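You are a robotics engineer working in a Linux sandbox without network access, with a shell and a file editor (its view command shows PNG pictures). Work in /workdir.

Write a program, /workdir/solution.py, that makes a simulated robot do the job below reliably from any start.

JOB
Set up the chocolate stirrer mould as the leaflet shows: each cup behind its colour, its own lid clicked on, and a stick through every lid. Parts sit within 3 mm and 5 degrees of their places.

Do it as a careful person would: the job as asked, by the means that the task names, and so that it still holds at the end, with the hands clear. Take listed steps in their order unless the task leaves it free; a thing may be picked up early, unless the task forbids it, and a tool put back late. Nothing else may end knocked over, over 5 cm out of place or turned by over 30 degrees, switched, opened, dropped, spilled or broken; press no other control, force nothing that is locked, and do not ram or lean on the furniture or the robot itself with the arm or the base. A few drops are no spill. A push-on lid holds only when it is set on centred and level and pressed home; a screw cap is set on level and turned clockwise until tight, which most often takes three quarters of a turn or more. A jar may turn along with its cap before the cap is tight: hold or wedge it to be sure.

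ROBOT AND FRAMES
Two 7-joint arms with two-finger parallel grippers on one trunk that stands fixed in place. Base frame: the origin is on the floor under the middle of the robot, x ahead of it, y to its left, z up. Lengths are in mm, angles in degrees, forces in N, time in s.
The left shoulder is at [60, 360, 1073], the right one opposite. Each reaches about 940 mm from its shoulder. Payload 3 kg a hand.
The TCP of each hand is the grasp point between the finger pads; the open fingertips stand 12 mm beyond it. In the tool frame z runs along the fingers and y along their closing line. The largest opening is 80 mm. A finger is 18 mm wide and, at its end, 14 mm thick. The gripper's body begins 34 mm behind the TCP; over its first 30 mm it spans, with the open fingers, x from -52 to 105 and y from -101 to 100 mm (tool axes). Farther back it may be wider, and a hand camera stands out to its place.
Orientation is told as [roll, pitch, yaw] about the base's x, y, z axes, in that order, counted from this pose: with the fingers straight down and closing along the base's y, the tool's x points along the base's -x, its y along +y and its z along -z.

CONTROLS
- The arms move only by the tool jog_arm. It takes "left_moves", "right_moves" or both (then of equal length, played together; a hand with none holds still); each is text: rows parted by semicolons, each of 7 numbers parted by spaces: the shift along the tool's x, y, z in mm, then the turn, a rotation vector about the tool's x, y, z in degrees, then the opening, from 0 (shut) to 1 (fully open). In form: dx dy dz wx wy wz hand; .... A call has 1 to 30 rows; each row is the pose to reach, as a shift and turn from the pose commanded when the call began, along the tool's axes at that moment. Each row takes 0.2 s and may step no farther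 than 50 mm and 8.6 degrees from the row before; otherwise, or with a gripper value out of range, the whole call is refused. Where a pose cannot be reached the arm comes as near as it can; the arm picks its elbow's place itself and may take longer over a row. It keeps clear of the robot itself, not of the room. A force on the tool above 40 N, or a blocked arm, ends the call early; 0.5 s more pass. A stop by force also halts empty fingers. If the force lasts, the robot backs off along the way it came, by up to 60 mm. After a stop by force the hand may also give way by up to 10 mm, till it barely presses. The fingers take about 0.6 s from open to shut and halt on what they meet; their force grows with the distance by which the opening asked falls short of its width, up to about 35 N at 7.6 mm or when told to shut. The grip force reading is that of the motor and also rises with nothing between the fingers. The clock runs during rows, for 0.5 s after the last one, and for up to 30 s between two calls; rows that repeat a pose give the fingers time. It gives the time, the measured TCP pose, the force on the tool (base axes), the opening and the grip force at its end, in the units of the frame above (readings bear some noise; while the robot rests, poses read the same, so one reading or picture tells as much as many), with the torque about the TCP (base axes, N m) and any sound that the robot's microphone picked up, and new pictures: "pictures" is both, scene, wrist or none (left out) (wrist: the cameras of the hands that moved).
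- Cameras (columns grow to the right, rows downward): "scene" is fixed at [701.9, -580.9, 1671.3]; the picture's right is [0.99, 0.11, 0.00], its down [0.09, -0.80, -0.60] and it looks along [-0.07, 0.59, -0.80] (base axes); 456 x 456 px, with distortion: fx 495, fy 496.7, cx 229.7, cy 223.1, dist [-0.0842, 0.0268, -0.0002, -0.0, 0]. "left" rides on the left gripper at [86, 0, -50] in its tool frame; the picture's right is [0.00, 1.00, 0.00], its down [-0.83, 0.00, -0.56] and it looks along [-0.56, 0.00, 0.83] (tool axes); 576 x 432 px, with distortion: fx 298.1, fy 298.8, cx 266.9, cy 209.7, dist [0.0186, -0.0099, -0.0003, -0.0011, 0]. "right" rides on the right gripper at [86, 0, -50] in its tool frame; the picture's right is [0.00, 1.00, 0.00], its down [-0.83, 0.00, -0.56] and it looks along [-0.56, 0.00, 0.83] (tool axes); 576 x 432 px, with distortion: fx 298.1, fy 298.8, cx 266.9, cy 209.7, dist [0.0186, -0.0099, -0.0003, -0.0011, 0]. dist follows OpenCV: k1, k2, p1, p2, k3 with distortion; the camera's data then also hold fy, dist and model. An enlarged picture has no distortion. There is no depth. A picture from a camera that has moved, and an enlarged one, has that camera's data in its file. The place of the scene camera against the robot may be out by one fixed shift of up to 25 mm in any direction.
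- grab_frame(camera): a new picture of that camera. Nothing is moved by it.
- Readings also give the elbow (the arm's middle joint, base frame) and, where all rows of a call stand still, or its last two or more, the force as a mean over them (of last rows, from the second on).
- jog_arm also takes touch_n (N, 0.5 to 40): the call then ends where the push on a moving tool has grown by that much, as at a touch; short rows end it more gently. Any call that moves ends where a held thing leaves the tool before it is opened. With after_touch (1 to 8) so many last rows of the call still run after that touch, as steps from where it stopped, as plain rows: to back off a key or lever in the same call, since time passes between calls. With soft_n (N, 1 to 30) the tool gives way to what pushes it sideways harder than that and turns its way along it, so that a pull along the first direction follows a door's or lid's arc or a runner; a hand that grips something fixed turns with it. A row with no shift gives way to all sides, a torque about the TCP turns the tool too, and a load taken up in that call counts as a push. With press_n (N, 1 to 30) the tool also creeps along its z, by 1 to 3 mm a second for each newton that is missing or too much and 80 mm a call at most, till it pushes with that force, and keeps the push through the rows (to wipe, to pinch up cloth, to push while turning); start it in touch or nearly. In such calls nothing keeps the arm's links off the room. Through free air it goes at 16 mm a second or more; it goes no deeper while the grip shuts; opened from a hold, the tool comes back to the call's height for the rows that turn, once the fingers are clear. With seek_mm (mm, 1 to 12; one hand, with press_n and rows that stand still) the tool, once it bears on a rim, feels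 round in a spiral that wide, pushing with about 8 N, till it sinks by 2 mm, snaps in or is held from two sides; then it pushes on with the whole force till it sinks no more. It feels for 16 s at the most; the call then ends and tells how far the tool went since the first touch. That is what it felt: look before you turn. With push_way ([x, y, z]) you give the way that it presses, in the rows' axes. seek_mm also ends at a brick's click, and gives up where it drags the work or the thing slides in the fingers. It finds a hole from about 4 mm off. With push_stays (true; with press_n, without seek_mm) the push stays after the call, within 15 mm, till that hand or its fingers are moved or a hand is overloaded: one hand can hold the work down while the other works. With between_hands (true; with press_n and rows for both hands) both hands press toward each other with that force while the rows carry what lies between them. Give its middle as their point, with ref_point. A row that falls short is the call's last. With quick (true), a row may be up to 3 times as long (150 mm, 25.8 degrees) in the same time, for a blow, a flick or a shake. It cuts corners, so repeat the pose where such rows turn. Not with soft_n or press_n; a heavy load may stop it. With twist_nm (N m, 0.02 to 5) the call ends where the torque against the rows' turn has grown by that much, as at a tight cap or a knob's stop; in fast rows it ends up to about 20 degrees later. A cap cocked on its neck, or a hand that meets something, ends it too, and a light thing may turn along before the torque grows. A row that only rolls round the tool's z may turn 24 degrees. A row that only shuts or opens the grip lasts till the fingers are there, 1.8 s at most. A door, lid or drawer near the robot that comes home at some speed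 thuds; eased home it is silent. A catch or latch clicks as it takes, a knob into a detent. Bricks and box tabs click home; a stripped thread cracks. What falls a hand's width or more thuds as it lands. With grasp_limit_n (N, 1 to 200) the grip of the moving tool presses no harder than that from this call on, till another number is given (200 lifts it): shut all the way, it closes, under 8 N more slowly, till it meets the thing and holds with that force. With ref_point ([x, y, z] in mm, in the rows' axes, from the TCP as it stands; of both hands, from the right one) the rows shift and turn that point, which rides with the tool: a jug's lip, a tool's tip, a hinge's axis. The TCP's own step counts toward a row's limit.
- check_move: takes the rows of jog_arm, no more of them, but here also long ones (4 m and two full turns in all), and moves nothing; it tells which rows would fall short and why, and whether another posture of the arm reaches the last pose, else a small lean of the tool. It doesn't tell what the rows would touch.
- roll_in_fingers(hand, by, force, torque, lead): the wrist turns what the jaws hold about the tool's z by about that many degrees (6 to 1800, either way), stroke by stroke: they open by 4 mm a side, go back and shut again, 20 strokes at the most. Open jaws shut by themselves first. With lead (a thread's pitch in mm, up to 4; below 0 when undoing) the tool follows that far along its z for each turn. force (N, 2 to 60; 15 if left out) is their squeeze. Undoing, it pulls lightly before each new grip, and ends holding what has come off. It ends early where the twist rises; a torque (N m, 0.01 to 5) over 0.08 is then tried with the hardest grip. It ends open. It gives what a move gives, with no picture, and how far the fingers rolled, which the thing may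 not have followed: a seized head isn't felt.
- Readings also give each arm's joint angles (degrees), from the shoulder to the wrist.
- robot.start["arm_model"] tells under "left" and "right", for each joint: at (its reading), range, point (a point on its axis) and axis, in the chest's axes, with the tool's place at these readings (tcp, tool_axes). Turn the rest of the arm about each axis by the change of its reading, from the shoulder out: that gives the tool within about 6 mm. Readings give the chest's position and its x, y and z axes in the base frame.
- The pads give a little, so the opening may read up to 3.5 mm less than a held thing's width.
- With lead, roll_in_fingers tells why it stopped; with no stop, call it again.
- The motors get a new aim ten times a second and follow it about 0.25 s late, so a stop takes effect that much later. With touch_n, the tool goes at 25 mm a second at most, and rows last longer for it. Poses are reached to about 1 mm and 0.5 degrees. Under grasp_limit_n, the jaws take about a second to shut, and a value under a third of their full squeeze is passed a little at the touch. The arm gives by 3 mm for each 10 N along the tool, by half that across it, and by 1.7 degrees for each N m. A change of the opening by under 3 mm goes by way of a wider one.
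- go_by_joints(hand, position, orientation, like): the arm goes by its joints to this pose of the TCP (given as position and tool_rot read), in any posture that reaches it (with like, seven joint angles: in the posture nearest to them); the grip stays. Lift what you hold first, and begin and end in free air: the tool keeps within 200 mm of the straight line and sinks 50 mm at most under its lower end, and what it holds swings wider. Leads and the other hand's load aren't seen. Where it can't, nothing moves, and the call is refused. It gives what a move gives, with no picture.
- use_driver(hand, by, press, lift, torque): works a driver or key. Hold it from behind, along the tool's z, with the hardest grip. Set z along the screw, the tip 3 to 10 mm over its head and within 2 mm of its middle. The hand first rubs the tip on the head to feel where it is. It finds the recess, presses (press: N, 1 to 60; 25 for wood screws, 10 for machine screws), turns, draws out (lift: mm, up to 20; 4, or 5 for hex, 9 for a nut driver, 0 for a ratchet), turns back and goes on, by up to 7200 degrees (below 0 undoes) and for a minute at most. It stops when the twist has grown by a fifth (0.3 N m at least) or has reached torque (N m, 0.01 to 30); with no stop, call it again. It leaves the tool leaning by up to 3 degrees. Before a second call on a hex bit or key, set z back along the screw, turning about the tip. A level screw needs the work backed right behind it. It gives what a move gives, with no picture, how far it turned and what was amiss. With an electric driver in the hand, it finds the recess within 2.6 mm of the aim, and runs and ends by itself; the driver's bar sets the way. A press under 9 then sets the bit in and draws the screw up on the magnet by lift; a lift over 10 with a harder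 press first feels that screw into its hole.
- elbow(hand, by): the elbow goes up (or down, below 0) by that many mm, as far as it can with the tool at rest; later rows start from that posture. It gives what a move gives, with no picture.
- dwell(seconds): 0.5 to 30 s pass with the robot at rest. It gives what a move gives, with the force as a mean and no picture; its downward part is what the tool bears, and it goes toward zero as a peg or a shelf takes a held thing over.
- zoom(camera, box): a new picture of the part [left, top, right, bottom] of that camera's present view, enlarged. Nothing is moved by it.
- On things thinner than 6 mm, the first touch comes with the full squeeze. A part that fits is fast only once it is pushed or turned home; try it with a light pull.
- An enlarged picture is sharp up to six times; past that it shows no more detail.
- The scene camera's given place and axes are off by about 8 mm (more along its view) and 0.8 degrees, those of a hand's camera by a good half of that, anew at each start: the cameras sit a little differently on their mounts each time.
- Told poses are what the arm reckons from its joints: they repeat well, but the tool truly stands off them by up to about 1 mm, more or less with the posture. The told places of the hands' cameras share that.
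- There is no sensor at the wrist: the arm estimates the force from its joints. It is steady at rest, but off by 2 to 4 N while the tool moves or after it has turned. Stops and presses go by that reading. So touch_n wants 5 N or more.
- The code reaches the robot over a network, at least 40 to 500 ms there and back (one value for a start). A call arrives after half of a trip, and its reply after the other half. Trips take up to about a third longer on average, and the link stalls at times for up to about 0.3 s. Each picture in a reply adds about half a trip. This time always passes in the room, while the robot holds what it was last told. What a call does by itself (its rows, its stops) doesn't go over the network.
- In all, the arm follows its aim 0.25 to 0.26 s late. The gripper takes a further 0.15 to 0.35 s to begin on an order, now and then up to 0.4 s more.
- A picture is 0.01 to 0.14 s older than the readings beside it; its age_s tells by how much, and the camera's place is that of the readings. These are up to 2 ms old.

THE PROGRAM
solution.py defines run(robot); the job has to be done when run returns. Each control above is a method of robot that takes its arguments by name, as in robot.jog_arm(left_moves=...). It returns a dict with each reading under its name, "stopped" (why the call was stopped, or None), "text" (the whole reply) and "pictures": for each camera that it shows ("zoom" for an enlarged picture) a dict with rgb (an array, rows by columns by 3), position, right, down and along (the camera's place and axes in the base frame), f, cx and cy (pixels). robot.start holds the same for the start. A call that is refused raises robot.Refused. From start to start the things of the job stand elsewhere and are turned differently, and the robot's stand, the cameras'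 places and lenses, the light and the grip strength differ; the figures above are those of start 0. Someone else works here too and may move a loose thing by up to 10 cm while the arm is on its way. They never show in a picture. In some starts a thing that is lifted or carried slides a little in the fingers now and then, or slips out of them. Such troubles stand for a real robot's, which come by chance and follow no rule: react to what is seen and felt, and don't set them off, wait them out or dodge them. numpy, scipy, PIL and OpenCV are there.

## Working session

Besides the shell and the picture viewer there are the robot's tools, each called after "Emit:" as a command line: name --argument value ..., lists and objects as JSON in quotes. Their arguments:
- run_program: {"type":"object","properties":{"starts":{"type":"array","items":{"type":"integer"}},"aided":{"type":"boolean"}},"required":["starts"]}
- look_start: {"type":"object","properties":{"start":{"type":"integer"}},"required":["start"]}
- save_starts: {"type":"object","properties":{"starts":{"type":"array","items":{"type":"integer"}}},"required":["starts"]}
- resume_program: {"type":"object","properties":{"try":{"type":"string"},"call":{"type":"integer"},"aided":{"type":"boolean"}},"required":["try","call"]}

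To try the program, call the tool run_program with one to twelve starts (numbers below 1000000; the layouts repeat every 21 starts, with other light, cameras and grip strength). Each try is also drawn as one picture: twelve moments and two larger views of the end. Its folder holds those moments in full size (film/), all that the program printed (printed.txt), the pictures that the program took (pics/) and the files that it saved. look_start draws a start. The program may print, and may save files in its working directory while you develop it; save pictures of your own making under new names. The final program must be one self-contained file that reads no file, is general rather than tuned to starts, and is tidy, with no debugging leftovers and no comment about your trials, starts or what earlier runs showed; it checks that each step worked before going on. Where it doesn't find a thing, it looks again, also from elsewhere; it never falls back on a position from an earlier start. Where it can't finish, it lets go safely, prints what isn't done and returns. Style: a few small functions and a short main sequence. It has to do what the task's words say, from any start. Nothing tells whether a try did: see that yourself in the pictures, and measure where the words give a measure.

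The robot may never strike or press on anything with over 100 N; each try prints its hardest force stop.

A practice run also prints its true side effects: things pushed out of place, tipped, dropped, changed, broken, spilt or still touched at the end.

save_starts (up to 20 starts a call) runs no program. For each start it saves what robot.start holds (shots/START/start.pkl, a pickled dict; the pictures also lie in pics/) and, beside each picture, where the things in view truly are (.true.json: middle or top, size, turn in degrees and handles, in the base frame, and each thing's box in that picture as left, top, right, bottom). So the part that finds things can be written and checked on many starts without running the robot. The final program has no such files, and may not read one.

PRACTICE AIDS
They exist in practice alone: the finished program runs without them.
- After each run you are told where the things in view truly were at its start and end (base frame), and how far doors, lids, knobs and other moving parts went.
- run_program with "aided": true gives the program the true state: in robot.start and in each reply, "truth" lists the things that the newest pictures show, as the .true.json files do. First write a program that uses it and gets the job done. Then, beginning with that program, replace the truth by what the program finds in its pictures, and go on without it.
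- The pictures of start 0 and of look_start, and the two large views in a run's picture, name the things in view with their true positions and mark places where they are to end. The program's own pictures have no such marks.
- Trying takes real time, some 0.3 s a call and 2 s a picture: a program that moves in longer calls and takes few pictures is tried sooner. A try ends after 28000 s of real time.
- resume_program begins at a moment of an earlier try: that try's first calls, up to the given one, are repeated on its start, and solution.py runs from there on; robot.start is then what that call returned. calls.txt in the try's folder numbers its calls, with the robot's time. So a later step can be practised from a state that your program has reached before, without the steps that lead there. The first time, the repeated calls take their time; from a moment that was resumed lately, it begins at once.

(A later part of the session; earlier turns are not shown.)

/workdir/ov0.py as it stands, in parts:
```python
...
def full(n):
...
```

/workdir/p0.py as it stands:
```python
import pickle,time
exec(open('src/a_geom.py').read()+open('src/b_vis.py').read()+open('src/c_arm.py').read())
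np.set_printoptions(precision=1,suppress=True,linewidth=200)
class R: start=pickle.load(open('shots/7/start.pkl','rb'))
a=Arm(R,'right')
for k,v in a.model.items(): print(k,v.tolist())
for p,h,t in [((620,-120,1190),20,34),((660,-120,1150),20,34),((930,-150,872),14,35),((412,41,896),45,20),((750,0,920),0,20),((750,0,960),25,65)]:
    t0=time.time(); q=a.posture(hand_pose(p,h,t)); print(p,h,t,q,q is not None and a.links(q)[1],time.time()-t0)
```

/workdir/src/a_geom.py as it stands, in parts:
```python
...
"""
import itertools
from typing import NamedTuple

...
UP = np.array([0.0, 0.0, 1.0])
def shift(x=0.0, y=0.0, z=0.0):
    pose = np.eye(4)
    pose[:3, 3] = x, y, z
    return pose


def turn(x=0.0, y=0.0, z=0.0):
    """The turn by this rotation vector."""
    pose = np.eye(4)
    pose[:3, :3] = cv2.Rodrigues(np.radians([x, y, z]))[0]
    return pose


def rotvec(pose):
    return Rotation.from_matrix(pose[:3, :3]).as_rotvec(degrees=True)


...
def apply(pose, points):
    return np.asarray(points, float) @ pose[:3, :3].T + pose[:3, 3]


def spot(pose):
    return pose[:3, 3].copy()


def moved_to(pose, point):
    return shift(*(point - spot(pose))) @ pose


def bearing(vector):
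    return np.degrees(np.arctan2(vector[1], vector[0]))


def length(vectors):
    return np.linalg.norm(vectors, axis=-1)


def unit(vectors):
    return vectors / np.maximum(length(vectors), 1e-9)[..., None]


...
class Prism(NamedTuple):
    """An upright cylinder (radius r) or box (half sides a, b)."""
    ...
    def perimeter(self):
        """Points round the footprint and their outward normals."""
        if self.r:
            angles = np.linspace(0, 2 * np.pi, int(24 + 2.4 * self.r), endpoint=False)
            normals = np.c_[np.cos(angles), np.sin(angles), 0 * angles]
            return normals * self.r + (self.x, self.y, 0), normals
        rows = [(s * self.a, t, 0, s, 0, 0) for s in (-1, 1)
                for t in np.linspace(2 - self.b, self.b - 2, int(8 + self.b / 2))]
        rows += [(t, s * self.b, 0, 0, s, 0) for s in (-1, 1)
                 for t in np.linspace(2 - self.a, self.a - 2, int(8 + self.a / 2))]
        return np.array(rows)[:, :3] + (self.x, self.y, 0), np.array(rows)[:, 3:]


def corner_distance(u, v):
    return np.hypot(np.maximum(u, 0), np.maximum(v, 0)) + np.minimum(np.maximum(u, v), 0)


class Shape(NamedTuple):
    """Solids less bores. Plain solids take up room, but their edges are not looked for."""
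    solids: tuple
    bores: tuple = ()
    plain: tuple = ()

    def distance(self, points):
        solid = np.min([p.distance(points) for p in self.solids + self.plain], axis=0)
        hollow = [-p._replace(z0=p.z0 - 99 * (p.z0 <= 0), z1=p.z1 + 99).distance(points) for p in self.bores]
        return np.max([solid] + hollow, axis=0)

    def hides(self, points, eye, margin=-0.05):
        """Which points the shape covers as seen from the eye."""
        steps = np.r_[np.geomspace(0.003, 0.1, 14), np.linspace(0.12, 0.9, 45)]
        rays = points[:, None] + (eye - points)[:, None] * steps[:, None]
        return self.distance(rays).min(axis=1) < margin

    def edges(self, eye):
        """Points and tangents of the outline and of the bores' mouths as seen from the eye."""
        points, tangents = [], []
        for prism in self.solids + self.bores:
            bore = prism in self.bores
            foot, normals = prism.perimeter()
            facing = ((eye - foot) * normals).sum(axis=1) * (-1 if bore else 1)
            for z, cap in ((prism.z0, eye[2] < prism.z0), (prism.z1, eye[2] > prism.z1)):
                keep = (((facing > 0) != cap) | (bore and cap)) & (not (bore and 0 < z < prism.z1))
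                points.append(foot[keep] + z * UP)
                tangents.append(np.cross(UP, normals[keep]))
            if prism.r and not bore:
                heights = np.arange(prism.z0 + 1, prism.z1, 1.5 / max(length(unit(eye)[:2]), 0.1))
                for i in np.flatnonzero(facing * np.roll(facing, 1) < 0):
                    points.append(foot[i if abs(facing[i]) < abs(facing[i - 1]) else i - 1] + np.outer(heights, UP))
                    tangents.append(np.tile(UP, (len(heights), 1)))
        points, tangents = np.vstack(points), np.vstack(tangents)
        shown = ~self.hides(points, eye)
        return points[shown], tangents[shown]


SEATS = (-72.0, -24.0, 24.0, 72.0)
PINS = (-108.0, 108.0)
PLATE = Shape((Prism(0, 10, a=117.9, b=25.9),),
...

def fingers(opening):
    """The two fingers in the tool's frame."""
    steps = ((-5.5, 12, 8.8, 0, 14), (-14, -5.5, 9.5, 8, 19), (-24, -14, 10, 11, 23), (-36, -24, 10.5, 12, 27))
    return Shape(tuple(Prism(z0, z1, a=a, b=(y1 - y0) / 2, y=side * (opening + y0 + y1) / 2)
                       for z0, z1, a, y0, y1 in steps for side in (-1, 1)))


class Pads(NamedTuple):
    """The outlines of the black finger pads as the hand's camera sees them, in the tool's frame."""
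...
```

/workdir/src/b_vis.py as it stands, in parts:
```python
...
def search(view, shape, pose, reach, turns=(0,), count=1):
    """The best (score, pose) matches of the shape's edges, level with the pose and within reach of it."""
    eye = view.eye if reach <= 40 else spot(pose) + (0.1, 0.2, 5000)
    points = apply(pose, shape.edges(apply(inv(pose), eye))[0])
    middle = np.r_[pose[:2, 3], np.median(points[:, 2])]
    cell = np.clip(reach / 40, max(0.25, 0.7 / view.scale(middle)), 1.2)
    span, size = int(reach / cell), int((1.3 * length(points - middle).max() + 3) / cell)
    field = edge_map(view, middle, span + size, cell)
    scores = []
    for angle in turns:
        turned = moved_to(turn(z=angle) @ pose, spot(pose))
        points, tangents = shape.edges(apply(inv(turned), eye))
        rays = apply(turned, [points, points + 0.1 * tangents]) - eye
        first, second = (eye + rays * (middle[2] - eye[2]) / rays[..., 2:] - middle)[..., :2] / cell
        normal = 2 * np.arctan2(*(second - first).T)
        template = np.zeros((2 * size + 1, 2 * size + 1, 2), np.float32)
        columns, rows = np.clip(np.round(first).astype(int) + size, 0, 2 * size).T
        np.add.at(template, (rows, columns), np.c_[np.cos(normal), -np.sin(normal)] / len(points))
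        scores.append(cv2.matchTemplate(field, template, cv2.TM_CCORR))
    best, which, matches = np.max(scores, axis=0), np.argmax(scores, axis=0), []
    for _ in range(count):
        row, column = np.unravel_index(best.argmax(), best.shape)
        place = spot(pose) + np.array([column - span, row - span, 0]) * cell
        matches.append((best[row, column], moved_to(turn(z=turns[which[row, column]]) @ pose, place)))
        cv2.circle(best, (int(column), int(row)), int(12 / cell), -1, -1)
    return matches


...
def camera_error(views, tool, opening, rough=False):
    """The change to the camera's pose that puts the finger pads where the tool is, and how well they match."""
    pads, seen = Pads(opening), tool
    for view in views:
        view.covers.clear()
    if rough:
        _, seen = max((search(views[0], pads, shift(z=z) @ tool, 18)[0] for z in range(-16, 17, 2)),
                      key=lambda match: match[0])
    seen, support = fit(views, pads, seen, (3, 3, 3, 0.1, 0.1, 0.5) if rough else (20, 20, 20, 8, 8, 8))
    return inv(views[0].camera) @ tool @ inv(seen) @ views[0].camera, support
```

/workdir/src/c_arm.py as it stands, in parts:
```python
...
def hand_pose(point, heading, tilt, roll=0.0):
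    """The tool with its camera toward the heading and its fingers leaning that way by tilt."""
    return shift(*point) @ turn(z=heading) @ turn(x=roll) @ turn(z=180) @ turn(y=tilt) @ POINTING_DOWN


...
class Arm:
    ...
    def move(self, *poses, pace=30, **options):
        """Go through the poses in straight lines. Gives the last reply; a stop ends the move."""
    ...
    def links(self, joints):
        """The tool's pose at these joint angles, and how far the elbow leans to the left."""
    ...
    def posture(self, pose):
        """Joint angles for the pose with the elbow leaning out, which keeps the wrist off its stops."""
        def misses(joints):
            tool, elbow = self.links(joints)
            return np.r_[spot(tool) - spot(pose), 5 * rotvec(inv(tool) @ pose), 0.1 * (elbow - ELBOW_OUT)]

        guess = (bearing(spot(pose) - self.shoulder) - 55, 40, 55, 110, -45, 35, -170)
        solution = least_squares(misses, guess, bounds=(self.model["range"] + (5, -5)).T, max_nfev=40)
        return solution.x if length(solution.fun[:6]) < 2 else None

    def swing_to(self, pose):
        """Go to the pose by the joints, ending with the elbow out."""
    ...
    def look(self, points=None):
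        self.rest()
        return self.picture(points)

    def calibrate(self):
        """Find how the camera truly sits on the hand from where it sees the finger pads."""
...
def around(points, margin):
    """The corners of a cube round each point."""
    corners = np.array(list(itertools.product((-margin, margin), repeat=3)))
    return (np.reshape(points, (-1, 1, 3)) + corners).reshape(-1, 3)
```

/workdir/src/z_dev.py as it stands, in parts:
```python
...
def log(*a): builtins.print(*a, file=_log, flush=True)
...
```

```bash
cd /workdir && sed -n '13,42p;142,175p' runs/006*/log.txt | cut -c1-200; cat runs/006*/printed.txt | tail -5 | cut -c1-600
```

```text
      TRUTH four-hole plate [(597.0, -24.0, 855.0, -45.0, 0)]
   #18 jog t 24.3 [653.7, -55.7, 874.4] [0.0, 19.9, -134.9] F [-0.7, 0.0, 1.6] op 0.0 q [9, 31, 18, 115, -5, 17, -198]  
      TRUTH four-hole plate [(598.0, -24.0, 855.0, -45.0, 0)]
   #19 jog t 25.5 [652.5, -56.5, 940.1] [0.0, 19.9, -134.9] F [-2.5, -2.7, -1.4] op 0.0 q [3, 24, 24, 115, -6, 24, -196]  
held 7 [0.8 1.1 0.7] [-0.4  0.9 -0.7] 0.22
   #22 jog t 28.5 [724.8, -7.7, 948.8] [0.3, 20.9, -134.3] F [-1.0, -2.6, 0.5] op 0.0 q [9, 37, 22, 94, -10, 32, -194]  
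  off [ 0.2  0.3 35.3]
   #24 jog t 30.3 [724.4, -7.7, 935.4] [0.4, 21.1, -134.8] F [-0.2, -1.1, 1.0] op 0.0 q [9, 38, 21, 94, -11, 30, -193]  
  off [-0.1  0.5 22.3]
held 8 [-0.1 -0.3 -0.4] [ 1.6 -0.2 -0.5] 0.31
   #28 jog t 33.4 [724.9, -8.5, 932.4] [1.3, 19.4, -133.7] F [-1.3, -0.2, 1.1] op 0.0 q [10, 38, 20, 93, -12, 33, -193]  
  off [-0.3 -0.8 18.8]
   #30 jog t 35.9 [725.2, -7.3, 911.0] [1.3, 19.4, -133.7] F [1.8, -1.1, -0.5] op 0.0 q [10, 40, 20, 93, -13, 30, -192] {'touch_n': 10} 
held 9 [-0.7 -0.1  0.1] [-0.4 -0.3  0.6] 0.33
   #33 jog t 38.8 [725.2, -7.4, 911.1] [1.3, 19.4, -133.7] F [2.0, -1.2, -0.4] op 20.0 q [10, 40, 20, 93, -13, 31, -192]  
   #34 jog t 40.1 [724.5, -7.2, 1000.7] [1.2, 19.4, -133.7] F [0.0, -1.3, -0.5] op 20.0 q [9, 33, 22, 91, -9, 40, -194]  
see 10 PLATE [722.3  -2.6 887.8] -45.51 0.38
   #37 jog t 43.8 [616.7, -148.5, 966.4] [0.0, 20.0, -151.0] F [0.3, -1.7, 0.9] op 20.0 q [-1, 10, 22, 131, -1, 20, -188]  
   #38 jog t 45.4 [616.8, -148.2, 965.6] [-0.1, 20.1, -151.1] F [0.3, -1.7, 0.4] op 56.0 q [-1, 10, 22, 131, -1, 20, -188]  
see 11 CUP [ 618.5 -148.8  850. ] 0.01 0.58
   #41 jog t 47.6 [618.0, -148.8, 911.1] [0.0, 20.1, -151.1] F [1.0, -1.6, 0.2] op 56.0 q [1, 17, 19, 131, -7, 13, -185]  
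   #42 jog t 48.8 [618.9, -148.5, 895.9] [-0.1, 20.0, -151.1] F [-0.3, 0.3, 0.3] op 56.0 q [2, 19, 18, 131, -8, 11, -184] {'touch_n': 8} 
   #43 jog t 50.5 [618.8, -148.6, 896.0] [-0.1, 20.1, -151.1] F [-0.1, 0.4, 0.1] op 38.8 q [2, 19, 18, 131, -8, 11, -184]  
      TRUTH orange cup [(617.0, -149.0, 870.0, 0, 0)]
   #44 jog t 52.9 [739.0, -18.9, 966.2] [0.2, 19.8, -145.4] F [-1.7, -0.8, 0.5] op 38.8 q [11, 36, 18, 91, -12, 36, -182]  
      TRUTH orange cup [(737.0, -19.0, 940.0, 0, 1)]
   #45 jog t 53.7 [739.3, -19.2, 951.9] [-0.1, 20.2, -145.5] F [-0.9, -0.9, 0.9] op 38.8 q [11, 37, 18, 91, -12, 34, -182]  
      TRUTH orange cup [(737.0, -19.0, 926.0, 0, 0)]
      TRUTH orange cup [(737.0, -19.0, 925.0, 0, 0)]
  off [ 0.4 -0.1 37.9]
   #124 jog t 144.3 [552.3, 123.8, 1016.7] [-0.1, 20.2, -127.7] F [0.8, 1.0, 1.4] op 45.2 q [16, 22, 30, 108, -13, 34, -180]  
   #125 jog t 145.9 [552.3, 123.3, 1016.0] [-0.3, 20.1, -127.6] F [1.4, 0.1, -0.3] op 34.0 q [16, 22, 30, 108, -13, 34, -180]  
see 28 STICK [554.5 123.4 856. ] 0.07 0.79
   #128 jog t 148.2 [554.5, 123.7, 960.8] [0.3, 20.1, -127.5] F [-1.3, -0.2, 1.2] op 34.0 q [18, 27, 28, 109, -18, 28, -177]  
   #129 jog t 149.4 [554.3, 122.7, 946.9] [-0.3, 19.9, -127.7] F [0.4, 0.4, 0.2] op 34.0 q [18, 28, 27, 109, -18, 27, -177] {'touch_n': 8} 
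   #130 jog t 150.9 [554.7, 123.5, 946.9] [-0.3, 19.9, -127.7] F [0.1, 0.8, -0.1] op 12.8 q [18, 28, 27, 109, -18, 27, -177]  
      TRUTH stick [(617.0, 125.0, 901.0, 0, 0), (553.0, 123.0, 901.0, 0, 0)]
   #131 jog t 153.8 [747.2, -14.4, 1029.9] [0.1, 19.9, -145.2] F [0.5, -0.6, -0.2] op 12.8 q [9, 34, 22, 85, -13, 44, -182]  
      TRUTH stick [(583.0, 130.0, 901.0, 0, 3), (631.0, 110.0, 901.0, 0, 3), (745.0, -15.0, 984.0, 0, 0), (610.0, 69.0, 901.0, 0, 4)]
      TRUTH stick block [(599.0, 99.0, 864.0, -23.0, 0)]
   #132 jog t 154.8 [747.0, -15.0, 1015.1] [-0.6, 20.0, -145.5] F [1.4, -0.8, -1.4] op 12.8 q [8, 35, 22, 86, -13, 42, -182]  
      TRUTH stick [(745.0, -15.0, 969.0, 0, 1)]
  off [-0.3  0.1 52.5]
held 29 [-1.6 -1.2 -2.5] [ 0.3 -0.1 -0.6] 1.0
   #136 jog t 157.8 [749.4, -12.4, 1010.6] [-0.1, 19.4, -144.8] F [0.3, -0.4, -1.1] op 12.8 q [9, 36, 22, 85, -13, 43, -182]  
      TRUTH stick [(747.0, -13.0, 965.0, 0, 0)]
      TRUTH stick [(746.0, -13.0, 965.0, 0, 0)]
  off [ 0.1  0.  45.7]
   #138 jog t 160.7 [748.7, -11.7, 994.8] [0.0, 19.6, -144.8] F [0.3, -1.1, 0.9] op 12.8 q [9, 37, 22, 86, -14, 41, -181] {'touch_n': 6} {'stopped': "stopped in row 2 (right hand): the force on the to
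      TRUTH stick [(746.0, -12.0, 949.0, 0, 0)]
      TRUTH orange lid [(744.0, -17.0, 897.0, 0, 0)]
  off [-0.2  1.  29.6]
      TRUTH stick [(746.0, -13.0, 949.0, 0, 0)]
held 30 [-0.5 -0.2 -0.4] [ 0.   0.  -0.6] 1.0
   #141 jog t 163.5 [748.3, -12.8, 994.7] [-0.1, 19.6, -144.8] F [-0.1, -0.6, 0.1] op 20.8 q [9, 37, 22, 86, -14, 41, -182]  
      TRUTH stick [(739.0, -55.0, 878.0, 0, 119)]
   #142 jog t 164.4 [748.2, -12.9, 1044.9] [-0.1, 19.6, -144.8] F [0.8, 1.8, -0.6] op 20.8 q [8, 34, 23, 83, -13, 46, -182]  
      TRUTH stick [(733.0, -61.0, 873.0, 0, 112)]
see 31 STICK [752.4 -11.2 870.5] -17.7 0.44
cpu 3.614940516
```

```bash
cd /workdir && mkdir -p old && cp -r src old/src0 && python3 - <<'E'
s=open('src/a_geom.py').read()
i=s.index('class Shape(NamedTuple)')
head=s[:i]
head=head.replace('''        return np.array(rows)[:, :3] + (self.x, self.y, 0), np.array(rows)[:, 3:]
''','''        return np.array(rows)[:, :3] + (self.x, self.y, 0), np.array(rows)[:, 3:]

    def skin(self):
        """Points all over the surface."""
        half = np.array([self.a + self.r, self.b + self.r, (self.z1 - self.z0) / 2])
        ticks = [np.linspace(-h, h, int(2 * h / np.clip(half.max() / 4, 4, 10)) + 2) for h in half]
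        points = np.array(list(itertools.product(*ticks)))
        points = points[(abs(points) == half).any(axis=1)]
        if self.r:
            points[:, :2] /= np.maximum(length(points[:, :2]) / self.r, 1)[:, None]
        return points + (self.x, self.y, self.z0 + half[2])
''').replace('''def bearing(vector):''','''def spun(pose, angle):
    """The pose turned about the upright through it."""
    return moved_to(turn(z=angle) @ pose, spot(pose))


def bearing(vector):''').replace("import itertools\n","import functools\nimport itertools\n")
tail='''class Shape(NamedTuple):
    """Solids less bores. Plain solids only take up room; lines, if any, are looked for instead of the outline."""
    solids: tuple = ()
    bores: tuple = ()
    plain: tuple = ()
    lines: tuple = ()

    @functools.cache
    def skin(self):
        return np.vstack([prism.skin() for prism in self.solids + self.plain])

    @functools.cache
    def bounds(self):
        return self.skin().min(axis=0), self.skin().max(axis=0)

    def distance(self, points, most):
        """How far the points are from the shape, up to that much."""
        near = ((points > self.bounds()[0] - most) & (points < self.bounds()[1] + most)).all(axis=-1)
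        distances = np.full(near.shape, float(most))
        if near.any():
            solid = np.min([prism.distance(points[near]) for prism in self.solids + self.plain], axis=0)
            bores = [bore._replace(z0=bore.z0 - 99 * (bore.z0 <= 0), z1=bore.z1 + 99) for bore in self.bores]
            distances[near] = np.max([solid] + [-bore.distance(points[near]) for bore in bores], axis=0)
        return np.minimum(distances, most)

    def hides(self, points, eye, margin=-0.05):
        """Which points the shape covers as seen from the eye."""
        steps = np.r_[np.geomspace(0.003, 0.1, 14), np.linspace(0.12, 0.9, 45)]
        rays = points[:, None] + (eye - points)[:, None] * steps[:, None]
        return self.distance(rays, 1).min(axis=1) < margin

    def edges(self, eye):
        """Points and tangents of the outline and of the bores' mouths as seen from the eye."""
        if self.lines:
            starts, ends = np.array(self.lines).transpose(1, 0, 2)
            points = np.linspace(0.88 * starts + 0.12 * ends, 0.15 * starts + 0.85 * ends, 20, axis=1)
            return points.reshape(-1, 3), np.repeat(unit(ends - starts), 20, axis=0)
        points, tangents = [], []
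        for prism in self.solids + self.bores:
            bore = prism in self.bores
            foot, normals = prism.perimeter()
            facing = ((eye - foot) * normals).sum(axis=1) * (-1 if bore else 1)
            for z, cap in ((prism.z0, eye[2] < prism.z0), (prism.z1, eye[2] > prism.z1)):
                keep = (((facing > 0) != cap) | (bore and cap)) & (not (bore and 0 < z < prism.z1))
                points.append(foot[keep] + z * UP)
                tangents.append(np.cross(UP, normals[keep]))
            if prism.r and not bore:
                heights = np.arange(prism.z0 + 1, prism.z1, 1.5 / max(length(unit(eye)[:2]), 0.1))
                for i in np.flatnonzero(facing * np.roll(facing, 1) < 0):
                    points.append(foot[i if abs(facing[i]) < abs(facing[i - 1]) else i - 1] + np.outer(heights, UP))
                    tangents.append(np.tile(UP, (len(heights), 1)))
        points, tangents = np.vstack(points), np.vstack(tangents)
        shown = ~self.hides(points, eye)
        return points[shown], tangents[shown]


SEATS = (72.0, 24.0, -24.0, -72.0)
PINS = (-108.0, 108.0)
PLATE = Shape((Prism(0, 10, a=117.9, b=25.9),),
              tuple(Prism(0, 10, 17.7, x=x) for x in SEATS) + tuple(Prism(0, 10, 4.5, x=x) for x in PINS))
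STAND = Shape(tuple(Prism(3, 39, a=9.85, b=25.85, x=x) for x in PINS), (),
              tuple(Prism(39, 57, 4, x=x) for x in PINS)
              + (Prism(0, 2.9, a=118, b=30), Prism(0, 19, a=97, b=1.5, y=-27)))
CUP = Shape((Prism(30, 39, 20.2),), (Prism(4, 39, 14.55),), (Prism(0, 30, 16.5),))
LID = Shape((Prism(6, 14, 19.25),), (Prism(0, 14, 4.55),), (Prism(0, 6, 14),))
STICK = Shape((Prism(76, 88.8, 6.9), Prism(0, 76, 3.2)), (), (Prism(88, 90, 5.5),))
BLOCK = Shape((Prism(0, 28, a=38, b=36),))
BLOCK_HOLES = tuple(shift(x, y, 6) for x in (24, -24) for y in (-22, 22))
TABLE = Shape(plain=(Prism(-60, 0, a=700, b=700),))
LEAFLET = Shape(plain=(Prism(-60, 3, a=213, b=150, y=150),),
                lines=tuple(((x, y, 0), (x + 140, y, 0)) for x in (-210, -70, 70) for y in (0, 8))
                + tuple(((x, 0, 0), (x, 70, 0)) for x in (-210, -201.5, -100.5, 50.5, 201.5, 210)))
LEAFLET_SLOPE = turn(x=63)

PAD_LINES = {-1: (((8.35, -9.49, 10.19), (8.35, -9.43, -4.66)), ((8.45, -8.05, -5.21), (-8.5, -8.06, -5.19)),
                  ((-8.5, -7.85, -5.27), (-9.07, 0.17, -4.75)), ((4.96, 0.02, 12.91), (7.41, -9.52, 11.28))),
             1: (((8.75, 9.46, 9.09), (8.94, 9.4, -5.22)), ((8.91, 7.98, -5.41), (-8.03, 8.1, -5.35)),
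                 ((-8.11, 8.11, -5.47), (-9.13, 0.22, -4.73)), ((6.6, 0.09, 11.87), (6.37, 8.99, 12.24)))}
PALM = Shape(plain=(Prism(-40, -34, a=17, b=101), Prism(-52, -40, a=21, b=101), Prism(-64, -52, a=25, b=101),
                    Prism(-100, -64, a=31, b=101), Prism(-83, -46, a=11, b=25, x=-41), Prism(-200, -100, 55),
                    Prism(-76, -42, a=19, b=15, x=99), Prism(-100, -60, a=30, b=15, x=60)))


def fingers(opening):
    """The two fingers in the tool's frame, with the outlines of their pads as the hand's camera sees them."""
    steps = ((-5.5, 12, 8.8, 0, 14), (-14, -5.5, 9.5, 8, 19), (-24, -14, 10, 11, 23), (-36, -24, 10.5, 12, 27))
    return Shape(plain=tuple(Prism(z0, z1, a=a, b=(y1 - y0) / 2, y=side * (opening + y0 + y1) / 2)
                             for z0, z1, a, y0, y1 in steps for side in (-1, 1)),
                 lines=tuple(tuple((x, y + side * opening / 2, z) for x, y, z in line)
                             for side, lines in PAD_LINES.items() for line in lines))
'''
open('src/a_geom.py','w').write(head+tail)
s=open('src/b_vis.py').read()
s=s.replace("Pads(opening)","fingers(opening)").replace("moved_to(turn(z=angle) @ pose, spot(pose))","spun(pose, angle)").replace("moved_to(turn(z=turns[which[row, column]]) @ pose, place)","moved_to(spun(pose, turns[which[row, column]]), place)")
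open('src/b_vis.py','w').write(s)
E
python3 -V
cat > src/x_exp.py <<'E'
def run(robot):
    a=Arm(robot,'right'); l=Arm(robot,'left')
    l.move(moved_to(l.pose,spot(l.pose)*(1,1,0)+(-40,20,1230)),moved_to(l.pose,(400,450,1230)))
    a.move(hand_pose((560,-280,1200),-120,0))
    a.swing_to(hand_pose((620,-90,1190),25,34))
    log(a.calibrate(),spot(a.correction),rotvec(a.correction)*10)
    a.look()
    for p in (hand_pose((520,0,1170),45,34),hand_pose((690,-230,1150),15,34)):
        a.move(p); a.look(); log(a.links(a.joints)[1])
    t=_truth['mould stand'][0]; st=shift(t[0],t[1],850)@turn(z=t[3])
    a.move(st@hand_pose((0,-170,120),90,45)); a.look(around(apply(st,[(-90,-28,11),(90,-28,11)]),30)); log(a.links(a.joints)[1])
E
sed -i 's/        solution = least_squares(misses, guess, bounds=(self.model\["range"\] + (5, -5)).T, max_nfev=40)/        low, high = (self.model["range"] + (5, -5)).T\n        low[1] = 0\n        solution = least_squares(misses, guess, bounds=(low, high), max_nfev=40)/; s/- 55, 40, 55, 110, -45, 35, -170)/- 65, 40, 75, 110, -55, 35, -145)/' src/c_arm.py
python3 p0.py | tail -6
cat src/a_geom.py src/b_vis.py src/c_arm.py src/x_exp.py src/z_dev.py > solution.py
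```

```text
Python 3.13.15
(620, -120, 1190) 20 34 [ -75.    31.7  108.8  119.1  -51.2   45.1 -143.6] -35.000000000018076 0.025360107421875
(660, -120, 1150) 20 34 [ -62.7   31.7   93.9  115.4  -54.5   40.9 -143.4] -35.00000000000105 0.023432493209838867
(930, -150, 872) 14 35 [  -2.1   77.1   35.7   43.2  -47.8   33.5 -164. ] -34.99999999999996 0.06805872917175293
(412, 41, 896) 45 20 [ -28.2   37.1   72.1  136.1  -77.8   31.6 -122.4] -35.0 0.04612469673156738
(750, 0, 920) 0 20 [  -3.4   53.3   45.6   80.1  -59.1   51.3 -121. ] -34.99999999999996 0.024022817611694336
(750, 0, 960) 25 65 [ -14.5   50.1   48.3   91.9 -146.8   20.8  -65. ] -35.0 0.033811330795288086
```

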